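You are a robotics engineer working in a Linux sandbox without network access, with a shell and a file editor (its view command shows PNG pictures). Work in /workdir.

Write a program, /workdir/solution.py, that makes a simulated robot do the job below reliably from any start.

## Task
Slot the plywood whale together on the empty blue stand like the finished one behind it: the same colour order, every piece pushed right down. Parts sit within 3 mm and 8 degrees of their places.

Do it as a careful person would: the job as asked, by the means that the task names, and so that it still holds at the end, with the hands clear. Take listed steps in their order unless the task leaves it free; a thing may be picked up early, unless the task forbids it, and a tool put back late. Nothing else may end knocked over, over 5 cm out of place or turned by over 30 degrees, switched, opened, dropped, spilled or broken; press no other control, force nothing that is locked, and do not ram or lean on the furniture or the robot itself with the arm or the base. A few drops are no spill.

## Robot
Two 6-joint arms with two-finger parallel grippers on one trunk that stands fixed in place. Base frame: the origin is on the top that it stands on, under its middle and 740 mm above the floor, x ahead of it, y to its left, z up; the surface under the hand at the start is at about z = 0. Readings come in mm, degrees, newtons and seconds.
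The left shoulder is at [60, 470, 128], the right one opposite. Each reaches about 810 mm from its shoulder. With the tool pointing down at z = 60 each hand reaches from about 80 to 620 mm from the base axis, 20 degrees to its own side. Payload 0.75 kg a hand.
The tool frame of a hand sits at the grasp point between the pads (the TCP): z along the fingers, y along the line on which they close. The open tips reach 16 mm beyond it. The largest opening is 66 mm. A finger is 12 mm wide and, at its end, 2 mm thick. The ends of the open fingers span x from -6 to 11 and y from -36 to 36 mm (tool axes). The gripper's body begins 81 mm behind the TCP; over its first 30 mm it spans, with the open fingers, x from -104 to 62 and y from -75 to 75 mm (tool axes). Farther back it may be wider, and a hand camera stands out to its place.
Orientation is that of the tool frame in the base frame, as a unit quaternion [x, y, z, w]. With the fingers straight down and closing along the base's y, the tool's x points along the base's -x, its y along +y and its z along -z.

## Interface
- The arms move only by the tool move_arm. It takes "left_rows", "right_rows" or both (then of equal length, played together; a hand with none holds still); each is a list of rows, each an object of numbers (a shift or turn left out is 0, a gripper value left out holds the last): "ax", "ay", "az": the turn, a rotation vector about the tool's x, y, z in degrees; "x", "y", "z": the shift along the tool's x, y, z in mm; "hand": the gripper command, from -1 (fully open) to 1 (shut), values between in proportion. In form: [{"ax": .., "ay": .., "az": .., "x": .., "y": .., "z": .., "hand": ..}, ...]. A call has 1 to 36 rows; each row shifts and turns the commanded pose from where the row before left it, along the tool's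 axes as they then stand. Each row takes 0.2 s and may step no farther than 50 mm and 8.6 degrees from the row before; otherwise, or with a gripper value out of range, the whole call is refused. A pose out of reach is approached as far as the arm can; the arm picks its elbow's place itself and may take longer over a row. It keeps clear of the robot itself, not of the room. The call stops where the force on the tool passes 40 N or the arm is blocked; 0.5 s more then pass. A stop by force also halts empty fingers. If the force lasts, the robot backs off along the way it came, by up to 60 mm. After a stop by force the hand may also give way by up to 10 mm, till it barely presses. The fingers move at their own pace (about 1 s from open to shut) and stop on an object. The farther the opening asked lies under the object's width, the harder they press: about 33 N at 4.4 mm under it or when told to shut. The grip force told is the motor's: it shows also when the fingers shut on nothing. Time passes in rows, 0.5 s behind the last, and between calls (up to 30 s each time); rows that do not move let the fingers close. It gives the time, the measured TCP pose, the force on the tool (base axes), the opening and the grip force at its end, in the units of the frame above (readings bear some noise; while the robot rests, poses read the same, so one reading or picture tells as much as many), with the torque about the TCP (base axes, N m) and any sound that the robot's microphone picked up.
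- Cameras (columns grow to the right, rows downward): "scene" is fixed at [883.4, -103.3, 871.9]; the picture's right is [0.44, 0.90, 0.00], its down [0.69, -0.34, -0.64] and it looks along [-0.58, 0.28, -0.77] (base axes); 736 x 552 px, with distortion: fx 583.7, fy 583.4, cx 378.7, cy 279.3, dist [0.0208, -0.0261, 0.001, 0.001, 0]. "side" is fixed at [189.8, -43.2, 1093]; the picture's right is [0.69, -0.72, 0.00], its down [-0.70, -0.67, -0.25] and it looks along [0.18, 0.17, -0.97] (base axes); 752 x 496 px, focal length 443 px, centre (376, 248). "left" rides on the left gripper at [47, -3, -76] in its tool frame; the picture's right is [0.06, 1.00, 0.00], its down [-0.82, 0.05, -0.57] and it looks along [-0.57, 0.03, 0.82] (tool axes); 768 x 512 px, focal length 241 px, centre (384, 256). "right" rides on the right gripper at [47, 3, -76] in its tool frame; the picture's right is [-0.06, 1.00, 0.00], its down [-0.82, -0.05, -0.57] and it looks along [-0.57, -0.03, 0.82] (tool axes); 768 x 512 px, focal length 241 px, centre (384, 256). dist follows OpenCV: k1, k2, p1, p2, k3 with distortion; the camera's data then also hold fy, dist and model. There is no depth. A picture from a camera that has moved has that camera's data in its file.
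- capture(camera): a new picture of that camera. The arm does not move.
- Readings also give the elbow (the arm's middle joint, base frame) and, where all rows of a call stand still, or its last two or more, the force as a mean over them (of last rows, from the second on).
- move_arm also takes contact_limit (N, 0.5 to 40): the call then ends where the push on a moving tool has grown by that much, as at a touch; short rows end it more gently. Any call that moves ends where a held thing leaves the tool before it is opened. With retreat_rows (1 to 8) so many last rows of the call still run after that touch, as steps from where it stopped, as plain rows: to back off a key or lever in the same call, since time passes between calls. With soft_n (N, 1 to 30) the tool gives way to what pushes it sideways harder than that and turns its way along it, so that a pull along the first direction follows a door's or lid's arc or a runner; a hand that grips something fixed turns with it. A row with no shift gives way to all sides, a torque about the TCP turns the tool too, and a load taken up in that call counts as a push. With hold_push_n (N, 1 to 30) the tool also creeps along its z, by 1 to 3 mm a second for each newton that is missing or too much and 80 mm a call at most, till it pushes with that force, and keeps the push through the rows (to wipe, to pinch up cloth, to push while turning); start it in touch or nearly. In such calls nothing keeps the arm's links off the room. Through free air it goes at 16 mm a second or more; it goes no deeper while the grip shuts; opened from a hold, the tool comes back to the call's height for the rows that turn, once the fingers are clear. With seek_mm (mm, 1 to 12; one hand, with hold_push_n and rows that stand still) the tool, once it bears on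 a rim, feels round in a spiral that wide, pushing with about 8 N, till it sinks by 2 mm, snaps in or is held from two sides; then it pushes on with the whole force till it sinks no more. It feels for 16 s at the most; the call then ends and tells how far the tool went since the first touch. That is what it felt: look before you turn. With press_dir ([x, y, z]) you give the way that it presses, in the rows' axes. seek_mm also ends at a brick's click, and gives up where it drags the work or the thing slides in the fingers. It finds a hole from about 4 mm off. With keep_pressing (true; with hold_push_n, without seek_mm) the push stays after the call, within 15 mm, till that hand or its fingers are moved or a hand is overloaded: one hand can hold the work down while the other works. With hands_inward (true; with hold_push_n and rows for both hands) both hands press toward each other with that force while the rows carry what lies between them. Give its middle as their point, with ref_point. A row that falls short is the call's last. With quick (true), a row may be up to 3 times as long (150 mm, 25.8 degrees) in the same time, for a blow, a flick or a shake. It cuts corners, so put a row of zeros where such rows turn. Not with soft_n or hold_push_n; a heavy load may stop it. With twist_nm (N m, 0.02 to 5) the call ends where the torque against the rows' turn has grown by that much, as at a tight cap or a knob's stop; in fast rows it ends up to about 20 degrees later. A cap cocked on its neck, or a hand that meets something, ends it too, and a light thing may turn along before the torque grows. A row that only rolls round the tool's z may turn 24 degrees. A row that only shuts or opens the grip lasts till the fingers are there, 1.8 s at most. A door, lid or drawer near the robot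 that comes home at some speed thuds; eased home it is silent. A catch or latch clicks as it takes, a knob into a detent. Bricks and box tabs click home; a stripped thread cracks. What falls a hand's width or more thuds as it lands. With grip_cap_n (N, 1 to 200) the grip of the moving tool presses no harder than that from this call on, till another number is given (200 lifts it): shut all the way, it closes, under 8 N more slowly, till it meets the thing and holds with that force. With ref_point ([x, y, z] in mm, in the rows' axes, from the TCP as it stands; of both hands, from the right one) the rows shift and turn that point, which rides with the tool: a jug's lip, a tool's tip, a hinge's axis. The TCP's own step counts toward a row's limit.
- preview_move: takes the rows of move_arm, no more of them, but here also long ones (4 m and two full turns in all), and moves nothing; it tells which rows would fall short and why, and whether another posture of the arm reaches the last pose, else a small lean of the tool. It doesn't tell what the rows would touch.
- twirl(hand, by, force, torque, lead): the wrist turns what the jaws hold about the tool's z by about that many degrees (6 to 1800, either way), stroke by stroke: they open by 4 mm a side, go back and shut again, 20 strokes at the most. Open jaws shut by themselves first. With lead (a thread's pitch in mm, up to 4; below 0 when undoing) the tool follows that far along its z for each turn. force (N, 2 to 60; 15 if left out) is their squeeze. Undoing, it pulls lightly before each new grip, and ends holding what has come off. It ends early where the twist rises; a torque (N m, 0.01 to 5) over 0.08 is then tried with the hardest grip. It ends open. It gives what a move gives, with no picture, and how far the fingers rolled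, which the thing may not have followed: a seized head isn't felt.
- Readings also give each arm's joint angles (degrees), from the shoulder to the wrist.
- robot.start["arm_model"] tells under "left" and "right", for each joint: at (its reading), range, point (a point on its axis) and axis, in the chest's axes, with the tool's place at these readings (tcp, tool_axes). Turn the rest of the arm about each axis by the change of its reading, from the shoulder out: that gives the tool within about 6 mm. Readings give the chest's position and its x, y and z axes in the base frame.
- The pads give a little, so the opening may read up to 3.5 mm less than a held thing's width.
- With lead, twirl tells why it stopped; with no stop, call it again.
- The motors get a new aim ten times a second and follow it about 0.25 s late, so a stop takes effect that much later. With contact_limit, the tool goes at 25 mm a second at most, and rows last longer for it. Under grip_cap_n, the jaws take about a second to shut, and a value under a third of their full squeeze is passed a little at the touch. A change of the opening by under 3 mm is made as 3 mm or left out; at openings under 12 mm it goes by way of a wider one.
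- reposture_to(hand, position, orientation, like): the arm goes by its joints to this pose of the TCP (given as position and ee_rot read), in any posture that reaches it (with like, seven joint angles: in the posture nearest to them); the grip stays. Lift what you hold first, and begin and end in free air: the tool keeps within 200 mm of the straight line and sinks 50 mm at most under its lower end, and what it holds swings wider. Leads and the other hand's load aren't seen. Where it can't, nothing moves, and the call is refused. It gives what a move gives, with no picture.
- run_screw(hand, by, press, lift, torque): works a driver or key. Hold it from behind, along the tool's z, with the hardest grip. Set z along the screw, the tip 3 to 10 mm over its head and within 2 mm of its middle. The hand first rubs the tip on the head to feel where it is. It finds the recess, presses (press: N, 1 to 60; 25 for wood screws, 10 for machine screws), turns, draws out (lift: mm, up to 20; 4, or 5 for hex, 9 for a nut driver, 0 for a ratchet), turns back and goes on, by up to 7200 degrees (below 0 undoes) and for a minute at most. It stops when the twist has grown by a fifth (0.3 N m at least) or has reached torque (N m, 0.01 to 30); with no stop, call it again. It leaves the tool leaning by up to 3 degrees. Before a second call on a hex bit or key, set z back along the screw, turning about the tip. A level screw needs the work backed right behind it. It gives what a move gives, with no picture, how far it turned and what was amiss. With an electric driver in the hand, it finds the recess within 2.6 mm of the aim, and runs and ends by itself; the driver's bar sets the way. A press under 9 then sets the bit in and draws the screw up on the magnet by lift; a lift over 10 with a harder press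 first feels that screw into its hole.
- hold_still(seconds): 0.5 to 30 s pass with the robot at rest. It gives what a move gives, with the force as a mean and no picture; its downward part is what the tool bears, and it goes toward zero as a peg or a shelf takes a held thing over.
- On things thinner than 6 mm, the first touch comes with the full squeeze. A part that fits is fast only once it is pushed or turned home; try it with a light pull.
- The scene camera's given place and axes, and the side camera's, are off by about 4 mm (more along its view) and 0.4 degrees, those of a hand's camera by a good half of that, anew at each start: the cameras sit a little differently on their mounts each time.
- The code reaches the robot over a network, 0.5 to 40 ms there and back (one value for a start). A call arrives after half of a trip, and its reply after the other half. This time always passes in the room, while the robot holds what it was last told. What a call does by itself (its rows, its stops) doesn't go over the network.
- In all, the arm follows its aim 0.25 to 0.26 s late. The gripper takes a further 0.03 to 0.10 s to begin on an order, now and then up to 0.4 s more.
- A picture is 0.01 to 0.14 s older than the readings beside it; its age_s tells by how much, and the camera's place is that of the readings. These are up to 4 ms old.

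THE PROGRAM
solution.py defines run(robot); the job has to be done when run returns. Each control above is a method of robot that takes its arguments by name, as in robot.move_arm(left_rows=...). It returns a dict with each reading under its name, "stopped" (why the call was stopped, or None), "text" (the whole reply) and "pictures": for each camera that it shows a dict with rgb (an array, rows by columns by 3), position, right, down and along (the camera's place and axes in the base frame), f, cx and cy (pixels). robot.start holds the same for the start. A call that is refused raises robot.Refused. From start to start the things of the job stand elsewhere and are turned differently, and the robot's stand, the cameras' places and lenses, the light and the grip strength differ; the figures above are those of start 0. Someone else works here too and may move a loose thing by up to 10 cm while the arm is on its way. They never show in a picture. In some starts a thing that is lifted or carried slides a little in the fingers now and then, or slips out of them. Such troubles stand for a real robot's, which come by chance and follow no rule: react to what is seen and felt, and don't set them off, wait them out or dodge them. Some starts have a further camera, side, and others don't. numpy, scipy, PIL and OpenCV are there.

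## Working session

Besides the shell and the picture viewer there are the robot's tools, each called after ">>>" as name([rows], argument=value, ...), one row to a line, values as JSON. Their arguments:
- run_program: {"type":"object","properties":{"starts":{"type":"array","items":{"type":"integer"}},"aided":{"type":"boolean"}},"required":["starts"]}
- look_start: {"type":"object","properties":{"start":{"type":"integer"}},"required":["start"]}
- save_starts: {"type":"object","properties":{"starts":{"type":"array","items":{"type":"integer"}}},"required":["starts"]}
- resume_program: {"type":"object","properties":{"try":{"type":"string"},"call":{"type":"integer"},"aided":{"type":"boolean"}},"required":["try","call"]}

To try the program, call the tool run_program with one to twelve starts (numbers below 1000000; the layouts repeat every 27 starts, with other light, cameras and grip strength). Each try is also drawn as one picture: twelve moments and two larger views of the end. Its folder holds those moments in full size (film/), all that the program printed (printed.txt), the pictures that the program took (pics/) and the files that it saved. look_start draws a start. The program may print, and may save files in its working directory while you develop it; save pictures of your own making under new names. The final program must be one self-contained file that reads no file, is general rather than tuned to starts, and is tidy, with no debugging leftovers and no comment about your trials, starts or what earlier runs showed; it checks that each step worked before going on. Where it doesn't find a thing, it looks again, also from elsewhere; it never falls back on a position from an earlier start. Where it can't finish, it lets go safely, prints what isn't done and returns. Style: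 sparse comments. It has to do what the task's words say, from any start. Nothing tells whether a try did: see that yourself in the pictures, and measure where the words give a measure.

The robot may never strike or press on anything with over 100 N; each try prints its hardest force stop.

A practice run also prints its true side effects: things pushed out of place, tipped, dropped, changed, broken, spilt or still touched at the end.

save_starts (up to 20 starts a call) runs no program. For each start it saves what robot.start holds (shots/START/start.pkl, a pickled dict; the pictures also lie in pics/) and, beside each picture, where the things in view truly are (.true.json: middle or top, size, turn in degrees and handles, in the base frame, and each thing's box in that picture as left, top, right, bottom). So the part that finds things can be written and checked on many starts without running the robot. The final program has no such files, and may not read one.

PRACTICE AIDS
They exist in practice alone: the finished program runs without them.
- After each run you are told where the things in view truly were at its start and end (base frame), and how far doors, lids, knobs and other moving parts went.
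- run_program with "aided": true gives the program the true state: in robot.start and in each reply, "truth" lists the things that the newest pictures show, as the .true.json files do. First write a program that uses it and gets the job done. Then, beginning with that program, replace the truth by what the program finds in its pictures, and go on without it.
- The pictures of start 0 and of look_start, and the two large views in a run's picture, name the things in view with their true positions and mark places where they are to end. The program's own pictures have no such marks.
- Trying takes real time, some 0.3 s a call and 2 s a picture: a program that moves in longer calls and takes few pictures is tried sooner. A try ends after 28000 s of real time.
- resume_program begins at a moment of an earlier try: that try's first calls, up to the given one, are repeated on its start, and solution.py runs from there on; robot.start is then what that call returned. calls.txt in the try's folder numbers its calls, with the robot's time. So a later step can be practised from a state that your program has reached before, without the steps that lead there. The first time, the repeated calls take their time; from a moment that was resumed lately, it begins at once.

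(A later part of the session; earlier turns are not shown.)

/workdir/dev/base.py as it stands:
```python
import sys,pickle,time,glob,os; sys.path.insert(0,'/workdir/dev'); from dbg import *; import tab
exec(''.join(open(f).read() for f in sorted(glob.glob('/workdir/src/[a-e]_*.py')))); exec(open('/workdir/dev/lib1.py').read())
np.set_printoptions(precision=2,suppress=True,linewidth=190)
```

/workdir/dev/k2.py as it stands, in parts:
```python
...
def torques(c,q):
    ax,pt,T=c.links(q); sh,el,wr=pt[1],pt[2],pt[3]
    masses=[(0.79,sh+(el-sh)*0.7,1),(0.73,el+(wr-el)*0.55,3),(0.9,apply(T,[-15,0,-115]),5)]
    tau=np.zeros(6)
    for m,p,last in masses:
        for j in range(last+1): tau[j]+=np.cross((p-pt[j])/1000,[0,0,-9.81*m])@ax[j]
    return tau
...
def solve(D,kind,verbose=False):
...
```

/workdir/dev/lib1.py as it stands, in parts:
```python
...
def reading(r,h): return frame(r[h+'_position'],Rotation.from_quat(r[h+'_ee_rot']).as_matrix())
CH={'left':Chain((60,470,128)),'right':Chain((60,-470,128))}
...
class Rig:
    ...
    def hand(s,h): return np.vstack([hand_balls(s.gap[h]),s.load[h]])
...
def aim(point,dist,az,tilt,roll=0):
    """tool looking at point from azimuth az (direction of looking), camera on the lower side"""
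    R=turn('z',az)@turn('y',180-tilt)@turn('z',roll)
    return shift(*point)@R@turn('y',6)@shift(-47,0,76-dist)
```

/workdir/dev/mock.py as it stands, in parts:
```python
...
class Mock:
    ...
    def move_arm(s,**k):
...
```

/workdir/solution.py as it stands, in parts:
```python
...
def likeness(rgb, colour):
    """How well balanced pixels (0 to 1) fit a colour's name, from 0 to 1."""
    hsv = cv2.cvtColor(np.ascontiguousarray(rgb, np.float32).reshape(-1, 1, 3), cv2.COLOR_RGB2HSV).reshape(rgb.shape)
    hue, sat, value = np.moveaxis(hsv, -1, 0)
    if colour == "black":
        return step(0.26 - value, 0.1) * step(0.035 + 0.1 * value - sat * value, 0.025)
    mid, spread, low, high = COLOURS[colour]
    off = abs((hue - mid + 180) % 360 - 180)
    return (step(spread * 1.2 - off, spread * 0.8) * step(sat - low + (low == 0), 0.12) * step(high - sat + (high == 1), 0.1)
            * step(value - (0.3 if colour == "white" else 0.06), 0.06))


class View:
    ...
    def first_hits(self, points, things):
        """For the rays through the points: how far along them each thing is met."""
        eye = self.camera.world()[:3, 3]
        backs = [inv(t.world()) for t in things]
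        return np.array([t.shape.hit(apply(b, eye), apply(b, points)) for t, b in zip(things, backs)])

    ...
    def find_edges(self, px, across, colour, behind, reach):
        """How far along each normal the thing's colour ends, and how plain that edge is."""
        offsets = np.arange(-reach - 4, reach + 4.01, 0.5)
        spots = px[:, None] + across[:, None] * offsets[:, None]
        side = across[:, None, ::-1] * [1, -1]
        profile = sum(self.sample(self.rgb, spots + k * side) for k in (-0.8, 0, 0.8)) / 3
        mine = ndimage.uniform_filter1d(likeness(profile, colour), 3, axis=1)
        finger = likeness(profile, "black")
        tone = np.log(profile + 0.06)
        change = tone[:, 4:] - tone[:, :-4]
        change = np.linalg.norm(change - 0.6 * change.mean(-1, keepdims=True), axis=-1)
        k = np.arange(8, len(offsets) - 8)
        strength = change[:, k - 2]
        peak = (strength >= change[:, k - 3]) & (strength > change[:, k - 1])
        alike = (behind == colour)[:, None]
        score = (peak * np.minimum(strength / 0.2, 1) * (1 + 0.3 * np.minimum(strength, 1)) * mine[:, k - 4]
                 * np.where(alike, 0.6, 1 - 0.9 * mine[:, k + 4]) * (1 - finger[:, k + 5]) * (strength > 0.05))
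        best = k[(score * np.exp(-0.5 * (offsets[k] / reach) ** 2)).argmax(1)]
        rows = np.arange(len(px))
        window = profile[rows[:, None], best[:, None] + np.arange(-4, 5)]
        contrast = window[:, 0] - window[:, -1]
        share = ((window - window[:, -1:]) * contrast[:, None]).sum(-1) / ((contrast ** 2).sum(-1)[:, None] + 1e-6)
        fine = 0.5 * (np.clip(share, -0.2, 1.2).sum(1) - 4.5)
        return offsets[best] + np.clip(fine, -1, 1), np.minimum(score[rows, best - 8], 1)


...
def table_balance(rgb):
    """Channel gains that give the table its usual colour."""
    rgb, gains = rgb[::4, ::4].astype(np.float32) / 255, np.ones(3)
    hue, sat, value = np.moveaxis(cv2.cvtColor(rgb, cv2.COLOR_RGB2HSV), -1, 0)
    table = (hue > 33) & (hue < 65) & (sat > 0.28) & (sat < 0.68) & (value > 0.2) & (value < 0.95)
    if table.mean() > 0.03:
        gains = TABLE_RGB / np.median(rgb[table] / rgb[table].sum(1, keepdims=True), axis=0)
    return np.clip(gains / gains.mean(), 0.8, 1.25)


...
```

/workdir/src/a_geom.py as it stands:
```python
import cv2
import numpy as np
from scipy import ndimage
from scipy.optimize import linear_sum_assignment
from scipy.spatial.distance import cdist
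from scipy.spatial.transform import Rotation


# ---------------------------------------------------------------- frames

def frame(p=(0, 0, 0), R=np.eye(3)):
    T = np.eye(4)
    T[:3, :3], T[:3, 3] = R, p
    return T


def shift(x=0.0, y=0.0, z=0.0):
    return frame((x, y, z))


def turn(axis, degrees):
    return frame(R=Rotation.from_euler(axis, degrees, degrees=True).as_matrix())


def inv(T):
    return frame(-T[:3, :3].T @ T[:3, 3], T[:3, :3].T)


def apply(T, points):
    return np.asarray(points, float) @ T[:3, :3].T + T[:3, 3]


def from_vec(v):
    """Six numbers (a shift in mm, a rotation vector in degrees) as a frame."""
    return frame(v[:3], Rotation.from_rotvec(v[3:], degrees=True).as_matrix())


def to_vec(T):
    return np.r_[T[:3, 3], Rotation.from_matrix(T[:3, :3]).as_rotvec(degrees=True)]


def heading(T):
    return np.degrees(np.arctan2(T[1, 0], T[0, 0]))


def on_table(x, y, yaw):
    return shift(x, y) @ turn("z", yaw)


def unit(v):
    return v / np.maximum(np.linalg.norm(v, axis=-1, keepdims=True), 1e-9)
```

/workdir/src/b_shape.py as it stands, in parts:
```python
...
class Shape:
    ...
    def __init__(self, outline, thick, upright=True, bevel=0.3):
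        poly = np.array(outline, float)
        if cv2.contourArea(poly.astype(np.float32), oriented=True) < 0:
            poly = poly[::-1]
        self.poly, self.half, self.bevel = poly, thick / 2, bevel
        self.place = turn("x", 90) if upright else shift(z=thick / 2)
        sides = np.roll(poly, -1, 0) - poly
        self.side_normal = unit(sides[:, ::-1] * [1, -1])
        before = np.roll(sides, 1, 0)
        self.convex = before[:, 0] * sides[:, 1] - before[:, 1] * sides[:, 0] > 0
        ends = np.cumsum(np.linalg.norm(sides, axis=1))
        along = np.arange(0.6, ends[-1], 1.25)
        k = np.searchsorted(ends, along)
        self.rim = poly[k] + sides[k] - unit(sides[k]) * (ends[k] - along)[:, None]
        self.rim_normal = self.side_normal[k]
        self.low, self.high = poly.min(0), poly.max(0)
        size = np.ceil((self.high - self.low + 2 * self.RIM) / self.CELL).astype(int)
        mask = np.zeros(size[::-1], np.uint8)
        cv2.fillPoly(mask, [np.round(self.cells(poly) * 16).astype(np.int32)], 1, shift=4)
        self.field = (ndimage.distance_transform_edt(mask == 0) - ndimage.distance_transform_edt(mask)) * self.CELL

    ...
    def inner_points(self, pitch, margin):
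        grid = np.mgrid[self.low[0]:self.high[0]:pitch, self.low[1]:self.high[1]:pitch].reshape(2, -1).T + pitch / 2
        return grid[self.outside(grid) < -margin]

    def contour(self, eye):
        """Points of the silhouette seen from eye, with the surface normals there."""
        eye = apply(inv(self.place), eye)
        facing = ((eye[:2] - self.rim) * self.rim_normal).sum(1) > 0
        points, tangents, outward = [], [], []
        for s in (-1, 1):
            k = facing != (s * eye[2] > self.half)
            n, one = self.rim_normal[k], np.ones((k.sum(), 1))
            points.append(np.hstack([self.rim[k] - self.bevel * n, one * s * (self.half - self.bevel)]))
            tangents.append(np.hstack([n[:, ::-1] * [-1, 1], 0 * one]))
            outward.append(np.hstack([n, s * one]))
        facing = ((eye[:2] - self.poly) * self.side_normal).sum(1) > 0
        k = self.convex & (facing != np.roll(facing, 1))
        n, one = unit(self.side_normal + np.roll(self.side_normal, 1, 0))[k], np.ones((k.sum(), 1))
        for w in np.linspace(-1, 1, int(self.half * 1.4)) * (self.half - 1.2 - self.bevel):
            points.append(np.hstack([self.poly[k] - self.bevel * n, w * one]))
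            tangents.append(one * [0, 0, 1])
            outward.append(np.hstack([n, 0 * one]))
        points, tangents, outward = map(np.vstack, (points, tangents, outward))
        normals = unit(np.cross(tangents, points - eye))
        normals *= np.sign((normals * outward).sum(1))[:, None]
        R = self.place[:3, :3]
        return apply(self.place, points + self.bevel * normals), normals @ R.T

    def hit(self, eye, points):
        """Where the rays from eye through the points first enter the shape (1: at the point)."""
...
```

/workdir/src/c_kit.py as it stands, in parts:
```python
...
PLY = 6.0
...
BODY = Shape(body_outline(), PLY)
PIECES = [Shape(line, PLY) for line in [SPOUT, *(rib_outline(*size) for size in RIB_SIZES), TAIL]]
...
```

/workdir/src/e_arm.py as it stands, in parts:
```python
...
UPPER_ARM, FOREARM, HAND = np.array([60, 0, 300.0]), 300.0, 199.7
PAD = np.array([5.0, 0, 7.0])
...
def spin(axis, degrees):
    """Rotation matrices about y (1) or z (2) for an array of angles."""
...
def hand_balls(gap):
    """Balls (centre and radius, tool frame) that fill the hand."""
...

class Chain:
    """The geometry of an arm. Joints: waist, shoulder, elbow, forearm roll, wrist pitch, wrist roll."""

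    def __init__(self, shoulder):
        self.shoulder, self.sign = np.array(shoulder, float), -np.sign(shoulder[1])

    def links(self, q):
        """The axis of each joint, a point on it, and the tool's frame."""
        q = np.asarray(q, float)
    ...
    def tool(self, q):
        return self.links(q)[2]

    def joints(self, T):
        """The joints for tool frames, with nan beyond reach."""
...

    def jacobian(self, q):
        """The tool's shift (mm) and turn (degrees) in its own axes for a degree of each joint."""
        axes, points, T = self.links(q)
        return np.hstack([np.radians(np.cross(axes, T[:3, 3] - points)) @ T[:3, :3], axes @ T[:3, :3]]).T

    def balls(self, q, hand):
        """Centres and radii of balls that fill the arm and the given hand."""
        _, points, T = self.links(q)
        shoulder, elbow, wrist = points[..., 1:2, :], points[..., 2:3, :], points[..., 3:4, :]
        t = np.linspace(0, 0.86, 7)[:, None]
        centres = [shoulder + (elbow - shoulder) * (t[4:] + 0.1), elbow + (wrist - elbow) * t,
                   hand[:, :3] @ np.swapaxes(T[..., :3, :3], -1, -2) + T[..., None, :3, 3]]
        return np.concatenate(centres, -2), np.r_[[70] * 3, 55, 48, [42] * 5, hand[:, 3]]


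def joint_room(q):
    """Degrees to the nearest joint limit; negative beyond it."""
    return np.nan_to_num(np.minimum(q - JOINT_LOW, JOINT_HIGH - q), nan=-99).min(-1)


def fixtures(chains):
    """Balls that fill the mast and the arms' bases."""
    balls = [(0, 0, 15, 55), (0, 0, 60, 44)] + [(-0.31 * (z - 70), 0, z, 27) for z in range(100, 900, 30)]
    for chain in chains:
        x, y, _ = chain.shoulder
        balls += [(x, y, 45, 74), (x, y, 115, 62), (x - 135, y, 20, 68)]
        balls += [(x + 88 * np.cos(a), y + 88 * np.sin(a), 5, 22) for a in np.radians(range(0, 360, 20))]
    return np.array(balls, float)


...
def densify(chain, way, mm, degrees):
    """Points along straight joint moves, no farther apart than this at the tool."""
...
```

```bash
cd /workdir; cat > dev/k3.py <<'E'
exec(open('dev/k2.py').read().split("if __name__")[0])
for run in ('008_start3','008_start17','008_start22'):
    out=pickle.load(open(f'dev/k_{run}.pkl','rb'))
    for h in CH:
        D=[o for o in out if o[0]==h and o[3][0]>.5]; print(run,h,len(D))
        solve(D,['off','mount','base']); solve(D,['off','mount','base','grav'],True)
        if h=='left':
          for k in ('back','sgn','gain','sin'): solve(D,['off','mount','base','grav',k])
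E
timeout 200 python3 dev/k3.py
```

```text
008_start3 left 36
   ['off', 'mount', 'base'] chi 1.80 rms [0.45 0.56 0.55 0.17 0.1  0.1 ]
   ['off', 'mount', 'base', 'grav'] chi 1.70 rms [0.35 0.49 0.55 0.16 0.06 0.06]
        off [ 0.3   0.38 -0.3  -1.6   0.21 -0.09] +- [1.66 0.12 0.38 0.03 0.05 2.12]
        mount [-1.54 -0.56  2.29 -0.04  0.01  0.09] +- [0.15 0.13 0.42 0.04 0.04 2.12]
        base [ 0.67 -1.88 -0.34  0.44 -0.75 -0.13] +- [0.34 0.29 0.58 0.09 0.07 1.66]
        grav [ 0.01  0.09 -0.39 -0.42  0.31] +- [0.01 0.09 0.13 0.17 1.6 ]
   ['off', 'mount', 'base', 'grav', 'back'] chi 1.63 rms [0.32 0.52 0.54 0.13 0.07 0.06]
   ['off', 'mount', 'base', 'grav', 'sgn'] chi 1.69 rms [0.32 0.5  0.55 0.16 0.07 0.06]
   ['off', 'mount', 'base', 'grav', 'gain'] chi 1.65 rms [0.34 0.52 0.54 0.16 0.07 0.08]
   ['off', 'mount', 'base', 'grav', 'sin'] chi 1.56 rms [0.42 0.46 0.51 0.12 0.07 0.07]
008_start3 right 30
   ['off', 'mount', 'base'] chi 2.23 rms [0.72 0.57 0.8  0.15 0.18 0.07]
   ['off', 'mount', 'base', 'grav'] chi 2.13 rms [0.74 0.66 0.77 0.12 0.2  0.1 ]
        off [-0.54  0.   -0.82  2.89 -0.71 -0.33] +- [1.66 0.17 0.37 0.05 0.08 2.12]
        mount [-0.33 -0.56  1.45  0.04  0.19 -0.33] +- [0.18 0.15 0.56 0.04 0.06 2.12]
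        base [-2.1  -3.55  1.28 -0.12  0.06 -0.24] +- [0.41 0.4  0.66 0.15 0.09 1.66]
        grav [-0.    0.18 -0.17 -0.27  0.89] +- [0.01 0.09 0.21 0.19 1.46]
008_start17 left 34
   ['off', 'mount', 'base'] chi 1.77 rms [0.38 0.64 0.65 0.17 0.12 0.07]
   ['off', 'mount', 'base', 'grav'] chi 1.77 rms [0.41 0.72 0.61 0.18 0.08 0.05]
        off [-0.36 -0.51 -0.28  1.95 -2.55 -0.27] +- [1.66 0.12 0.28 0.04 0.06 2.12]
        mount [ 0.46  2.21  0.32  0.   -0.07  0.27] +- [0.16 0.14 0.43 0.04 0.04 2.12]
        base [-9.02  1.78  0.07  0.19  0.15  0.16] +- [0.33 0.3  0.61 0.09 0.06 1.66]
        grav [ 0.01  0.05 -0.14 -0.26 -0.62] +- [0.01 0.08 0.15 0.14 1.42]
   ['off', 'mount', 'base', 'grav', 'back'] chi 1.74 rms [0.39 0.6  0.59 0.19 0.11 0.07]
   ['off', 'mount', 'base', 'grav', 'sgn'] chi 1.78 rms [0.4  0.7  0.62 0.18 0.08 0.05]
   ['off', 'mount', 'base', 'grav', 'gain'] chi 1.79 rms [0.45 0.7  0.62 0.18 0.08 0.05]
   ['off', 'mount', 'base', 'grav', 'sin'] chi 1.59 rms [0.34 0.62 0.68 0.15 0.11 0.06]
008_start17 right 33
   ['off', 'mount', 'base'] chi 2.07 rms [0.49 0.64 0.36 0.12 0.2  0.04]
   ['off', 'mount', 'base', 'grav'] chi 2.06 rms [0.44 0.56 0.5  0.12 0.19 0.03]
        off [ 0.3  -0.35 -0.67 -2.04  1.53 -1.28] +- [1.66 0.12 0.28 0.05 0.07 2.12]
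        mount [ 0.29 -2.05  0.9   0.1   0.12 -1.28] +- [0.17 0.14 0.43 0.04 0.05 2.12]
        base [ 2.36  2.34  1.7  -0.36  0.59  0.13] +- [0.32 0.25 0.64 0.08 0.06 1.66]
        grav [-0.    0.07  0.18 -0.02 -0.23] +- [0.01 0.07 0.15 0.15 1.08]
008_start22 left 36
   ['off', 'mount', 'base'] chi 2.13 rms [0.54 0.51 0.61 0.21 0.12 0.04]
   ['off', 'mount', 'base', 'grav'] chi 2.14 rms [0.55 0.5  0.6  0.23 0.1  0.07]
        off [-0.1   0.31  0.03  0.77 -0.7  -1.23] +- [1.66 0.11 0.47 0.03 0.06 2.12]
        mount [ 1.85 -1.1   1.97  0.03  0.02  1.23] +- [0.15 0.12 0.46 0.04 0.05 2.12]
        base [-2.23 -0.33  0.55  0.1  -0.52  0.05] +- [0.33 0.33 0.65 0.1  0.06 1.66]
        grav [ 0.02 -0.01 -0.06 -0.09 -0.99] +- [0.01 0.12 0.16 0.19 1.38]
   ['off', 'mount', 'base', 'grav', 'back'] chi 2.08 rms [0.6  0.56 0.68 0.24 0.11 0.07]
   ['off', 'mount', 'base', 'grav', 'sgn'] chi 2.15 rms [0.55 0.49 0.59 0.21 0.11 0.08]
   ['off', 'mount', 'base', 'grav', 'gain'] chi 1.92 rms [0.47 0.53 0.47 0.16 0.1  0.09]
   ['off', 'mount', 'base', 'grav', 'sin'] chi 1.91 rms [0.48 0.58 0.54 0.17 0.1  0.09]
008_start22 right 29
   ['off', 'mount', 'base'] chi 2.72 rms [0.93 1.91 0.7  0.28 0.27 0.2 ]
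   ['off', 'mount', 'base', 'grav'] chi 2.37 rms [1.15 1.48 0.41 0.14 0.22 0.13]
        off [-0.53  0.45 -1.72  2.09  1.53 -0.55] +- [1.66 0.17 0.43 0.05 0.09 2.12]
        mount [-1.43 -0.8  -3.55  0.1  -0.18 -0.55] +- [0.22 0.17 0.59 0.05 0.07 2.12]
        base [ 0.91 -1.98  1.14 -0.42  0.22 -0.23] +- [0.46 0.39 0.73 0.13 0.1  1.66]
        grav [-0.03  0.25 -0.59 -0.6  -0.2 ] +- [0.01 0.11 0.2  0.18 1.32]
```

```bash
cd /workdir; cat > dev/k4.py <<'E'
exec(open('dev/k2.py').read().split("if __name__")[0])
for run in ('008_start3','008_start17','008_start22'):
    start,log=pickle.load(open(f'runs/{run}/log.pkl','rb'))
    for h in CH:
        c=CH[h]; A=[];y=[];F=[];Dd=[]
        for e in log:
            if e[0]!='move' or e[1]!=h: continue
            way=e[2]; q=way[-1]; T=c.tool(q); r=e[3]; err=c.joints(reading(r,h))-q; tau=torques(c,q); J=c.jacobian(q)
            d=way[-1]-way[max(-len(way),-5)]; ok=abs(d)>3; d=np.sign(d)
            R=T[:3,:3]; B=np.zeros((6,6)); B[:3,:3]=R.T; B[3:,3:]=R.T
            for k in range(3): B[:3,3+k]=R.T@np.radians(np.cross(np.eye(3)[k],T[:3,3]-start[h+'_position']))
            a=np.hstack([np.linalg.solve(J,B),-np.diag(d),-np.diag(d*abs(tau))[:,1:3],np.diag(tau)[:,1:5]])
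            A.append(a); y.append(err); Dd.append(ok)
            ax,pt,T=c.links(q); F.append(np.cross(ax,(T[:3,3]-pt)/1000)@r[h+'_ft_force']+ax@r[h+'_ft_torque'])
        A=np.array(A); y=np.array(y); ok=np.array(Dd); F=np.array(F); w=ok*1.
        for it in range(5):
            x=np.linalg.lstsq((A*w[...,None]).reshape(-1,A.shape[-1]),(y*w).ravel(),rcond=None)[0]; res=y-A@x; w=ok/np.sqrt(1+(res/.15)**2)
        print(run,h,'D',x[:6],'b',x[6:12],'b/tau',x[12:14],'sag',x[14:]); print('    res',np.array([1.48*np.median(abs(res[ok[:,j],j])) for j in range(6)]))
        s=y-A[:,:,:6]@x[:6]-A[:,:,14:]@x[14:]
        print('    F corr',np.array([np.corrcoef(s[:,j],F[:,j])[0,1] for j in range(6)]),'slope',np.array([np.polyfit(s[:,j],F[:,j],1)[0] for j in range(6)]))
print(torques(c,c.joints(aim((300,0,100),200,0,30))))
E
timeout 200 python3 dev/k4.py
```

```text
008_start3 left D [-0.01  0.18  5.9  -0.77 -0.56 -0.01] b [0.04 0.54 0.45 0.23 0.17 0.3 ] b/tau [ 0.02 -0.01] sag [0.12 0.11 0.23 0.34]
    res [0.23 0.16 0.49 0.16 0.4  0.24]
    F corr [ 0.15 -0.02  0.34  0.28  0.09  0.01] slope [ 0.54 -0.02  1.28  0.3   0.45  0.  ]
008_start3 right D [ 0.51 -0.41  4.98  0.57 -0.48 -0.11] b [0.12 0.21 0.66 0.15 0.15 0.22] b/tau [ 0.05 -0.03] sag [0.07 0.12 0.46 0.5 ]
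    res [0.23 0.23 0.17 0.14 0.2  0.3 ]
    F corr [ 0.12 -0.06  0.52 -0.14  0.06  0.24] slope [ 0.18 -0.08  1.46 -0.17  0.19  0.02]
008_start17 left D [ 0.64  0.09  8.62 -0.96 -0.64  0.02] b [0.08 0.14 0.29 0.16 0.25 0.18] b/tau [ 0.07 -0.03] sag [0.13 0.11 0.47 0.21]
    res [0.2  0.17 0.23 0.11 0.17 0.27]
    F corr [0.09 0.56 0.54 0.06 0.17 0.32] slope [0.21 0.69 2.18 0.07 0.69 0.03]
008_start17 right D [-0.3  -0.4   6.63  0.77 -0.63 -0.07] b [0.11 0.35 0.25 0.13 0.12 0.34] b/tau [0.06 0.05] sag [0.15 0.08 0.79 0.59]
    res [0.18 0.14 0.24 0.16 0.26 0.21]
    F corr [-0.07  0.17  0.77  0.14  0.06 -0.1 ] slope [-0.17  0.17  3.01  0.16  0.33 -0.01]
008_start22 left D [ 0.85 -0.39  6.69 -0.88 -0.87 -0.1 ] b [ 0.11  0.32 -2.09  0.26  0.22  0.09] b/tau [0.06 0.65] sag [0.13 0.16 0.62 0.24]
    res [0.19 0.11 0.15 0.11 0.13 0.24]
    F corr [ 0.17  0.29  0.65 -0.09  0.13  0.43] slope [ 0.39  0.35  2.69 -0.07  0.58  0.05]
008_start22 right D [-0.26  0.81  7.57  0.86 -0.62  0.02] b [0.18 0.11 0.17 0.19 0.26 0.01] b/tau [0.1  0.06] sag [0.16 0.14 0.48 0.16]
    res [0.31 0.17 0.07 0.17 0.1  0.28]
    F corr [ 0.04  0.05  0.72 -0.09 -0.31 -0.26] slope [ 0.07  0.06  2.74 -0.05 -1.23 -0.02]
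[0.   8.15 3.9  0.4  0.15 0.  ]
```

```bash
cd /workdir; cp -r src dev/src_old; cat > src/d_vision.py <<'E'


# ---------------------------------------------------------------- what is where

class Thing:
    """A frame that rides on its parent, with a shape and a colour if it can be seen."""

    def __init__(self, name, parent=None, pose=np.eye(4), shape=None, colour=""):
        self.name, self.parent, self.pose, self.shape, self.colour = name, parent, pose, shape, colour

    def world(self):
        return self.pose if self.parent is None else self.parent.world() @ self.pose

    def rides_on(self, other):
        return self is other or (self.parent is not None and self.parent.rides_on(other))

    def nudge(self, move):
        self.pose = self.pose @ from_vec(move)

    def lever(self):
        return np.eye(6)


def carry_over(T):
    """Turns a small move of the frame T into the same move of the frame that T is given in."""
    R, M = T[:3, :3], np.zeros((6, 6))
    M[:3, :3], M[3:, 3:], M[:3, 3:] = R, R, np.radians(np.cross(T[:3, 3], R.T).T)
    return M


class Belief:
    """How far off the things may be: one covariance over six numbers (mm, degrees) for each."""

    def __init__(self):
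        self.things, self.cov = [], np.zeros((0, 0))

    def span(self, thing):
        if thing not in self.things:
            self.things.append(thing)
            self.cov = np.pad(self.cov, (0, 6))
        first = 6 * self.things.index(thing)
        return slice(first, first + 6)

    def loosen(self, thing, give, about=np.eye(4)):
        k, root = self.span(thing), carry_over(about) * give
        self.cov[k, k] += root @ root.T

    def put(self, thing, parent, pose, give, about=np.eye(4)):
        k = self.span(thing)
        self.cov[k], self.cov[:, k], thing.parent, thing.pose = 0, 0, parent, pose
        self.loosen(thing, give, about)

    def slopes(self, thing, reference):
        """How each of the numbers moves the thing, in its own axes, against the reference."""
        back, A = inv(thing.world()), np.zeros((6, len(self.cov)))
        for node in self.things:
            sign = thing.rides_on(node) - (reference is not None and reference.rides_on(node))
            if sign:
                A[:, self.span(node)] = sign * carry_over(back @ node.world()) @ node.lever()
        return A

    def spread(self, thing, reference=None):
        A = self.slopes(thing, reference)
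        return np.sqrt(np.diag(A @ self.cov @ A.T).clip(0))

    def remember(self):
        return [(t, dict(vars(t))) for t in self.things], self.cov.copy()

    def recall(self, memory):
        for thing, state in memory[0]:
            vars(thing).update(state)
        self.cov = memory[1].copy()


# ---------------------------------------------------------------- seeing

# hue, its spread, least and most saturation, after balancing on the table's colour
COLOURS = {"red": (0, 9, 0.5, 1), "orange": (22, 8, 0.7, 1), "yellow": (46, 9, 0.66, 1), "green": (112, 26, 0.35, 1),
           "teal": (179, 20, 0.25, 1), "blue": (221, 14, 0.36, 1), "purple": (277, 22, 0.3, 1),
           "wood": (26, 8, 0.4, 0.66), "table": (48, 9, 0.33, 0.6), "white": (0, 999, 0, 0.3)}
TABLE_RGB = np.array([1.0, 0.88, 0.535])


def step(x, width):
    return np.clip(0.5 + x / width, 0, 1)


def likeness(rgb, colour):
    """How well balanced pixels (0 to 1) fit a colour's name, from 0 to 1."""
    hsv = cv2.cvtColor(np.ascontiguousarray(rgb, np.float32).reshape(-1, 1, 3), cv2.COLOR_RGB2HSV).reshape(rgb.shape)
    hue, sat, value = np.moveaxis(hsv, -1, 0)
    mid, spread, low, high = COLOURS[colour]
    off = abs((hue - mid + 180) % 360 - 180)
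    return (step(spread * 1.2 - off, spread * 0.8) * step(sat - low + (low == 0), 0.12) * step(high - sat + (high == 1), 0.1)
            * step(value - (0.28 if colour == "white" else 0.06), 0.06))


def table_balance(rgb):
    """Channel gains that give the table its usual colour."""
    rgb, gains = rgb[::4, ::4].astype(np.float32) / 255, np.ones(3)
    hue, sat, value = np.moveaxis(cv2.cvtColor(rgb, cv2.COLOR_RGB2HSV), -1, 0)
    table = (hue > 33) & (hue < 65) & (sat > 0.28) & (sat < 0.68) & (value > 0.2) & (value < 0.95)
    if table.mean() > 0.03:
        gains = TABLE_RGB / np.median(rgb[table] / rgb[table].sum(1, keepdims=True), axis=0)
    return np.clip(gains / gains.mean(), 0.8, 1.25)


def camera_pose(picture):
    R = np.array([picture["right"], picture["down"], picture["along"]], float).T
    return frame(picture["position"], Rotation.from_matrix(R).as_matrix())


def sample(image, px):
    flat = np.clip(px, -1e4, 1e4).reshape(-1, 2).astype(np.float32)
    count = len(flat)
    flat = np.vstack([flat, np.zeros((1024 - count % 1024, 2), np.float32)]).reshape(-1, 1024, 2)
    out = cv2.remap(image, flat, None, cv2.INTER_LINEAR, borderMode=cv2.BORDER_REPLICATE)
    return out.reshape((-1,) + image.shape[2:])[:count].reshape(px.shape[:-1] + image.shape[2:])


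class Eye:
    """What a camera can see past the robot, which is given as balls."""

    def __init__(self, picture, camera, balls):
        self.camera, self.dist = camera, picture.get("dist")
        self.size = np.array(picture["rgb"].shape[1::-1])
        self.f = np.array([picture["f"], picture.get("fy", picture["f"])])
        self.centre = np.array([picture["cx"], picture["cy"]]) - 0.5
        self.cover = np.full(self.size[::-1], 5000, np.float32)
        centres, radii = apply(inv(camera.world()), balls[:, :3]), balls[:, 3:] + 1.5
        away = np.linalg.norm(centres, axis=1, keepdims=True)
        u = unit(np.cross(centres, [0.01, 1, 0]))
        v, angle = np.cross(unit(centres), u), np.radians(np.arange(0, 360, 30))[:, None, None]
        rings = self.pixels(centres + radii * 1.04 * (u * np.cos(angle) + v * np.sin(angle))).clip(-3000, 3000).astype(np.int32)
        for k in np.argsort(-away[:, 0]):
            if centres[k, 2] > radii[k, 0]:
                cv2.fillConvexPoly(self.cover, rings[:, k], float(away[k, 0] - radii[k, 0] / 2))

    def pixels(self, local):
        xy = local[..., :2] / np.maximum(local[..., 2:], 1.0)
        if self.dist is not None:
            k1, k2, p1, p2, k3 = self.dist
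            r2 = np.minimum((xy ** 2).sum(-1, keepdims=True), 1.5)
            xy = (xy * (1 + r2 * (k1 + r2 * (k2 + r2 * k3))) + 2 * xy * (xy @ [p2, p1])[..., None] + r2 * [p2, p1])
        return xy * self.f + self.centre

    def open_at(self, px, away):
        return ((px > 2) & (px < self.size - 3)).all(-1) & (sample(self.cover, px) > away)

    def project(self, points):
        """The points' pixels, and whether they are in the picture and in front of the robot."""
        local = apply(inv(self.camera.world()), points)
        px = self.pixels(local)
        return px, (local[..., 2] > 15) & self.open_at(px, np.linalg.norm(local, axis=-1))

    def first_hits(self, points, things):
        """For the rays through the points: how far along them each thing is met."""
        eye = self.camera.world()[:3, 3]
        rays, hits = unit(points - eye), np.full((len(things), len(points)), np.inf)
        for k, thing in enumerate(things):
            T = thing.world()
            if (np.linalg.norm(np.cross(rays, apply(T, thing.shape.middle) - eye), axis=1) < thing.shape.radius).any():
                hits[k] = thing.shape.hit(apply(inv(T), eye), apply(inv(T), points))
        return hits

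    def outline(self, thing, scene):
        """The thing's visible silhouette: its own points, their pixels, the normals, the colours behind."""
        camera = self.camera.world()
        T = inv(camera) @ thing.world()
        own, normals = thing.shape.contour(inv(T)[:3, 3])
        local, normals = apply(T, own), normals @ T[:3, :3].T
        px, across, away = self.pixels(local), unit(normals[:, :2]), np.linalg.norm(local, axis=1)
        keep = np.flatnonzero((local[:, 2] > 15) & self.open_at(px + 3 * across, away) & self.open_at(px - 2 * across, away))
        keep = keep[np.unique(np.c_[px[keep] // 2.5, across[keep] > 0.01], axis=0, return_index=True)[1]]
        own, local, normals, px, across, away = (a[keep] for a in (own, local, normals, px, across, away))
        width = 1.5 * local[:, 2:] / self.f[0]
        spots = np.vstack([local + normals * np.maximum(0.7, width), local - normals * width])
        beyond, within = np.hsplit(self.first_hits(apply(camera, spots), scene), 2)
        others = np.array([t is not thing for t in scene])
        clear = (np.minimum(beyond.min(0), within[others].min(0, initial=np.inf)) > 1 - 2 / away) & np.isinf(beyond[~others][0])
        behind = np.where(np.isfinite(beyond.min(0)), np.array([t.colour for t in scene])[beyond.argmin(0)], "")
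        return own[clear], px[clear], across[clear], behind[clear]

    def slopes(self, thing, own, across):
        """The pixels of the thing's points, and how far they go along their normals as it moves."""
        T = inv(self.camera.world()) @ thing.world()
        local = apply(T, own)
        slope = across * self.f / local[:, 2:]
        slope = np.c_[slope, -(slope * local[:, :2]).sum(1) / local[:, 2]] @ T[:3, :3]
        return self.pixels(local), np.c_[slope, np.radians(np.cross(own, slope))]


class View(Eye):
    """One picture."""

    def __init__(self, picture, camera, balls, balance):
        super().__init__(picture, camera, balls)
        self.rgb = cv2.GaussianBlur(picture["rgb"].astype(np.float32) * (balance / 255).astype(np.float32), (0, 0), 0.5)
        self.maps = {}

    def like(self, colour, blur=0.0):
        if (colour, blur) not in self.maps:
            self.maps[colour, blur] = (cv2.GaussianBlur(self.like(colour), (0, 0), blur) if blur
                                       else likeness(self.rgb, colour).astype(np.float32))
        return self.maps[colour, blur]

    def find_edges(self, px, across, colour, behind, reach):
        """How far along each normal the thing's colour ends, and how plain that edge is."""
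        offsets = np.arange(-reach - 4, reach + 4.01, 0.5)
        spots = px[:, None] + across[:, None] * offsets[:, None]
        side = across[:, None, ::-1] * [1, -1]
        profile = sum(sample(self.rgb, spots + k * side) for k in (-0.8, 0, 0.8)) / 3
        mine = ndimage.uniform_filter1d(likeness(profile, colour), 3, axis=1)
        tone = np.log(profile + 0.06)
        change = tone[:, 4:] - tone[:, :-4]
        change = np.linalg.norm(change - 0.6 * change.mean(-1, keepdims=True), axis=-1)
        k = np.arange(8, len(offsets) - 8)
        strength = change[:, k - 2]
        peak = (strength >= change[:, k - 3]) & (strength > change[:, k - 1]) & (strength > 0.05)
        alike = (behind == colour)[:, None] | (colour == "white")
        score = (peak * np.minimum(strength / 0.2, 1) * (1 + 0.3 * np.minimum(strength, 1)) * mine[:, k - 4]
                 * (1 - np.where(alike, 0.5, 0.9) * mine[:, k + 4]))
        best = k[(score * np.exp(-0.5 * (offsets[k] / reach) ** 2)).argmax(1)]
        rows = np.arange(len(px))
        window = profile[rows[:, None], best[:, None] + np.arange(-4, 5)]
        contrast = window[:, 0] - window[:, -1]
        share = ((window - window[:, -1:]) * contrast[:, None]).sum(-1) / ((contrast ** 2).sum(-1)[:, None] + 1e-6)
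        fine = 0.5 * (np.clip(share, -0.2, 1.2).sum(1) - 4.5)
        return offsets[best] + np.clip(fine, -1, 1), np.minimum(score[rows, best - 8], 1)

    def swing(self, seen, scene, degrees):
        """The turn of the camera, up to so many degrees, that best lays the things on their colours."""
        marks = []
        for thing in seen:
            _, px, across, behind = self.outline(thing, scene)
            k = np.flatnonzero(behind != thing.colour)[::2]
            spots = np.vstack([px[k] - 2 * across[k], px[k] + 3 * across[k]])
            marks.append((thing.colour, 100 * np.c_[(spots - self.centre) / self.f, np.ones(len(spots))]))
        best = np.zeros(3)
        for spans, counts, blur in (((1, 1, 0.5), (13, 13, 3), degrees * 0.4), ((0.25, 0.25, 0.3), (7, 7, 5), 1.0)):
            axes = [np.linspace(-degrees, degrees, n) * span for span, n in zip(spans, counts)]
            turns = best + np.stack(np.meshgrid(*axes), -1).reshape(-1, 3)
            R, score = Rotation.from_rotvec(turns, degrees=True).as_matrix(), -((turns / degrees) ** 2).sum(1)
            for colour, rays in marks:
                inside, outside = np.hsplit(sample(self.like(colour, blur), self.pixels(rays @ R)), 2)
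                score += (inside - outside).sum(1)
            best = turns[score.argmax()]
        return np.r_[0, 0, 0, best]


class Fit:
    """Corrects the belief, cameras and arms included, till the silhouettes lie on the pictures' edges."""

    def __init__(self, belief, views, seen, scene, coarse=()):
        self.belief, self.prior, self.moved = belief, belief.cov, np.zeros(len(belief.cov))
        for view in coarse:
            A = belief.slopes(view.camera, seen[0])
            cov = A @ self.prior @ A.T
            swing = view.swing(seen, scene, float(np.clip(3 * np.sqrt(cov.diagonal()[3:].max()) + 2, 3, 11)))
            self.move_to(self.moved + self.prior @ A.T @ np.linalg.solve(cov + 0.01 * np.eye(6), swing))
        widest = np.inf
        for cap in (13, 8, 5, 3, 2):
            if cap < widest or cap == 2:
                widest = self.match(views, seen, scene, cap)
                for share in (2, 3, 4):
                    self.improve(share)
        self.surprise = self.moved @ np.linalg.solve(self.prior + 1e-6 * np.eye(len(self.prior)), self.moved)

    def move_to(self, moved):
        for thing, move in zip(self.belief.things, (moved - self.moved).reshape(-1, 6)):
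            if move.any():
                thing.nudge(move)
        self.moved = moved

    def match(self, views, seen, scene, cap):
        self.marks = []
        for view, thing in itertools.product(views, seen):
            own, px, across, behind = view.outline(thing, scene)
            if len(own) > 5:
                J = view.slopes(thing, own, across)[1] @ self.belief.slopes(thing, view.camera)
                reach = min(cap, max(2, round(3 * np.sqrt(((J @ self.prior) * J).sum(1).mean()))))
                offset, plain = view.find_edges(px, across, thing.colour, behind, reach)
                self.marks.append((view, thing, own, px + across * offset[:, None], across, plain, reach))
        return max((mark[-1] for mark in self.marks), default=0)

    def improve(self, share):
        count = len(self.moved)
        normal, pull = np.zeros((count, count)), np.zeros(count)
        for view, thing, own, found, across, plain, reach in self.marks:
            px, J = view.slopes(thing, own, across)
            miss, scale = ((found - px) * across).sum(1), max(reach / share, 0.6)
            weight = plain * (plain > 0.15) / (1 + (miss / scale) ** 2) ** 2 / max(1, scale) / (0.4 + len(own) / 80)
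            if thing.colour == "wood":
                weight /= 10
            A = self.belief.slopes(thing, view.camera)
            normal += A.T @ (J.T @ (J * weight[:, None])) @ A
            pull += A.T @ (J.T @ (miss * weight))
        cov = np.linalg.solve(np.eye(count) + self.prior @ normal, self.prior)
        self.belief.cov = (cov + cov.T) / 2
        self.move_to(self.belief.cov @ (pull + normal @ self.moved))

    def support(self, *things, view=None):
        """The share of the things' silhouette points that lie on an edge, and how many points there are."""
        good = total = 0
        for v, thing, own, found, across, plain, _ in self.marks:
            if thing in things and view in (None, v):
                miss = ((found - v.slopes(thing, own, across)[0]) * across).sum(1)
                good, total = good + ((abs(miss) < 1.2) & (plain > 0.15)).sum(), total + len(own)
        return good / max(total, 1), total
E
python3 - <<'E'
p='/workdir/src/b_shape.py'; s=open(p).read()
s=s.replace("""        self.low, self.high = poly.min(0), poly.max(0)
""","""        self.low, self.high = poly.min(0), poly.max(0)
        self.middle = apply(self.place, np.r_[(self.low + self.high) / 2, 0])
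        self.radius = np.linalg.norm(np.r_[self.high - self.low, thick]) / 2
""")
open(p,'w').write(s)
p='/workdir/src/a_geom.py'; s=open(p).read()
s=s.replace("import cv2\n","import itertools\n\nimport cv2\n"); open(p,'w').write(s)

p='/workdir/src/e_arm.py'; s=open(p).read()
a=s.index("class Chain:"); b=s.index("    def jacobian")
s=s[:a]+'''class Chain(Thing):
    """An arm's tool frame on its base. Joints: waist, shoulder, elbow, forearm roll, wrist pitch, wrist roll."""

    def __init__(self, shoulder):
        super().__init__("arm", Thing("shoulder", pose=shift(*shoulder)))
        self.sign, self.q, self.offsets = -np.sign(shoulder[1]), np.zeros(6), np.zeros(6)
        self.known = (None, None)

    def world(self):
        key = self.q.tobytes() + self.offsets.tobytes() + self.parent.pose.tobytes()
        if key != self.known[0]:
            self.known = (key, self.tool(self.q))
        return self.known[1]

    def nudge(self, move):
        self.offsets = self.offsets + move

    def lever(self):
        return self.jacobian(self.q)

    def links(self, q):
        """The axis of each joint, a point on it, and the tool's frame."""
        q, base = q + self.offsets, self.parent.pose
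        waist = base[:3, :3] @ spin(2, self.sign * q[..., 0])
        upper = waist @ spin(1, q[..., 1])
        fore = upper @ spin(1, q[..., 2])
        wrist = fore @ spin(2, self.sign * q[..., 3]) @ spin(1, q[..., 4])
        elbow = base[:3, 3] + upper @ UPPER_ARM
        centre = elbow + fore[..., 2] * FOREARM
        T = np.zeros(q.shape[:-1] + (4, 4))
        T[..., :3, :3], T[..., :3, 3], T[..., 3, 3] = wrist @ spin(2, self.sign * q[..., 5]), centre + wrist[..., 2] * HAND, 1
        axes = [self.sign * waist[..., 2], upper[..., 1], upper[..., 1], self.sign * fore[..., 2], wrist[..., 1], self.sign * wrist[..., 2]]
        shoulder = np.broadcast_to(base[:3, 3], elbow.shape)
        return np.stack(axes, -2), np.stack([shoulder, shoulder, elbow, centre, centre, centre], -2), T

    def tool(self, q):
        return self.links(q)[2]

    def joints(self, T):
        """The joints for tool frames, with nan beyond reach."""
        T = inv(self.parent.pose) @ T
        w = T[..., :3, 3] - T[..., :3, 2] * HAND
        d, upper = np.linalg.norm(w, axis=-1), np.linalg.norm(UPPER_ARM)
        crook = np.arctan2(UPPER_ARM[0], UPPER_ARM[2])
        with np.errstate(invalid="ignore"):
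            elbow = np.degrees(np.arccos((d * d - upper ** 2 - FOREARM ** 2) / (2 * upper * FOREARM)) + crook)
            lift = np.degrees(np.arccos(w[..., 2] / d) - np.arccos((d * d + upper ** 2 - FOREARM ** 2) / (2 * d * upper)) - crook)
        waist = np.degrees(np.arctan2(w[..., 1], w[..., 0]))
        R = np.swapaxes(spin(2, waist) @ spin(1, lift + elbow), -1, -2) @ T[..., :3, :3]
        roll, pitch, twist = np.degrees([np.arctan2(R[..., 1, 2], R[..., 0, 2]), np.arccos(R[..., 2, 2].clip(-1, 1)),
                                         np.arctan2(R[..., 2, 1], -R[..., 2, 0])])
        return np.stack([self.sign * waist, lift, elbow, self.sign * roll, pitch, self.sign * twist], -1) - self.offsets

    def weight(self, q):
        """The torque (N m) that the arm's weight puts on each joint."""
        axes, points, T = self.links(q)
        shoulder, elbow, wrist = (points[..., k:k + 1, :] for k in (1, 2, 3))
        loads = [(7.8, 0.3 * shoulder + 0.7 * elbow, 2), (7.2, 0.45 * elbow + 0.55 * wrist, 4),
                 (8.8, (T @ [-15, 0, -115, 1])[..., None, :3], 6)]
        return sum((np.cross(at - points, [0, 0, -newtons / 1000]) * axes).sum(-1) * (np.arange(6) < borne_by)
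                   for newtons, at, borne_by in loads)

'''+s[b:]
s=s.replace("x, y, _ = chain.shoulder","x, y, _ = chain.parent.pose[:3, 3]")
s=s.replace("""        return np.concatenate(centres, -2), np.r_[[70] * 3, 55, 48, [42] * 5, hand[:, 3]]
""","""        return np.concatenate(centres, -2), np.r_[[70] * 3, 55, 48, [42] * 5, hand[:, 3]]
""")
s+='''

class Stuck(Exception):
    """A step that didn't work."""


def reading(state, name):
    return frame(state[name + "_position"], Rotation.from_quat(state[name + "_ee_rot"]).as_matrix())


class Arm:
    """Moves one arm. Its aim is set off from the wanted joints by their sag and friction."""
    SAG = np.array([0, 0.13, 0.12, 0.5, 0.35, 0])
    FRICTION, FRICTION_BY_LOAD = np.array([0.15, 0.25, 0.3, 0.25, 0.28, 0.23]), np.array([0, 0.08, 0.05, 0, 0, 0])

    def __init__(self, name, robot, belief):
        self.name, self.robot, self.belief, start = name, robot, belief, robot.start
        shoulder = np.round(np.add(start["chest position"], start["arm_model"][name]["point"][1]))
        self.told, self.chain = Chain(shoulder), Chain(shoulder)
        self.hand = Thing(name + " hand", self.chain)
        self.camera = Thing(name, self.hand, inv(reading(start, name)) @ camera_pose(start["pictures"][name]))
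        belief.loosen(self.chain.parent, (4, 4, 2, 0.5, 0.5, 0.5))
        belief.loosen(self.chain, (0.8, 0.8, 1, 2.2, 2, 2))
        belief.loosen(self.camera, (1.8, 1.8, 2.2, 0.2, 0.2, 0.2))
        self.load, self.friction = None, self.FRICTION.copy()
        self.read(start)
        self.aim = self.q - self.SAG * self.told.weight(self.q)

    def read(self, state):
        self.q = self.chain.q = self.told.joints(reading(state, self.name))
        self.gap = state[self.name + "_finger_gap"]
        self.belief.put(self.hand, self.chain, np.eye(4), (0.3, 0.3, 0.3, 0.1, 0.1, 0.1))

    def pose(self):
        return self.hand.world()

    def bulk(self):
        """Balls that fill the hand and its load, in the tool's frame."""
        if self.load is None:
            return hand_balls(self.gap)
        return np.vstack([hand_balls(PLY), self.load.shape.balls(self.load.pose)])

    def balls(self, q=None, hand=None):
        return np.column_stack(self.chain.balls(self.q if q is None else q, self.bulk() if hand is None else hand))

    def send(self, rows):
        for first in range(0, len(rows), 36):
            state = self.robot.move_arm(**{self.name + "_rows": rows[first:first + 36]})
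            self.read(state)
            if state["stopped"]:
                self.aim = self.q
                raise Stuck(f"the {self.name} arm was stopped: {state['stopped']}")

    def follow(self, path, free=True):
        """Goes through the joint positions, one to a row. In free air it learns from what it misses by."""
        way = np.clip(np.diff(np.vstack([self.q, path]), axis=0) / 0.03, -1, 1)
        load = self.told.weight(path)
        aims = path - self.SAG * load + way * (self.friction + self.FRICTION_BY_LOAD * abs(load))
        T = self.told.tool(densify(self.told, np.vstack([self.aim, aims]), 45, 8))
        self.aim = aims[-1]
        self.send([dict(zip(("x", "y", "z", "ax", "ay", "az"), to_vec(inv(a) @ b).tolist())) for a, b in zip(T, T[1:])] + [{}])
        if free:
            miss = (path[-1] - self.q) * (abs(way[-1]) > 0.9)
            share = 0.3 * miss.clip(-0.5, 0.5)
            self.friction = np.clip(self.friction + share * way[-1], self.FRICTION - 0.25, self.FRICTION + 0.35)
            self.aim = self.aim - 0.8 * (miss - share)

    def travel(self, way):
        path = densify(self.chain, way, 3, 0.6)
        done, picks = 0, []
        for _ in path:
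            done += int(np.clip(min(done + 3, len(path) - done) ** 0.62, 1, 10))
            if done < len(path) - 1:
                picks.append(done)
        self.follow(path[picks + [-1]])

    def line(self, goal, pace=6.0, free=True):
        start = self.pose()
        move = to_vec(inv(start) @ goal)
        count = int(max(np.linalg.norm(move[:3]), 3 * np.linalg.norm(move[3:])) / pace) + 1
        shares = np.r_[np.arange(1, count), count - 0.3, count] / count if count > 1 else [1]
        path = self.chain.joints(np.array([start @ from_vec(move * share) for share in shares]))
        if joint_room(path).min() < -3:
            raise Stuck(f"the {self.name} arm can't reach")
        self.follow(path, free)

    def settle(self, goal, within, spot=PAD):
        """Corrects till a spot of the tool's frame is this near where the goal has it."""
        for _ in range(5):
            miss = inv(goal) @ self.pose()
            if np.linalg.norm(apply(miss, spot) - spot, axis=-1).max() < within and np.linalg.norm(to_vec(miss)[3:]) < 1.2 * within:
                return True
            self.line(goal)
        return False

    def grip(self, gap):
        self.send([{"hand": float(np.clip(1 - gap / 33, -1, 1))}])
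'''
open(p,'w').write(s)
p='/workdir/src/b_shape.py'; s=open(p).read()
s=s.replace("""    def contour(self, eye):""","""    def balls(self, T):
        \"\"\"Balls that fill a plate which lies at T.\"\"\"
        spots = np.vstack([(self.rim - self.half * self.rim_normal)[::5], self.inner_points(14, 6)])
        return np.c_[apply(T @ self.place, np.c_[spots, 0 * spots[:, 0]]), 0 * spots[:, 0] + self.half]

    def contour(self, eye):""")
open(p,'w').write(s)
E
python3 - <<'E'
import cv2,numpy as np,glob
exec(''.join(open(f).read() for f in sorted(glob.glob('/workdir/src/[a-e]_*.py'))))
m=cv2.moments(BODY.poly.astype('float32')); print(m['m10']/m['m00'],m['m01']/m['m00'],m['m00'], len(BODY.balls(np.eye(4))), len(PIECES[1].balls(np.eye(4))))
T=from_vec([30,20,-50,10,40,20]); v=np.array([1,2,3,1,-2,3])*1e-3; print(to_vec(T@from_vec(v)@inv(T)), carry_over(T)@v)
E
```

```text
4.611153762734789 73.70584381025678 21041.746367031083 300 77
[ 0.0011542  -0.00126522  0.00025624  0.00318658 -0.00160794  0.00112259] [ 0.00115414 -0.00126527  0.00025634  0.00318658 -0.00160794  0.00112259]
```

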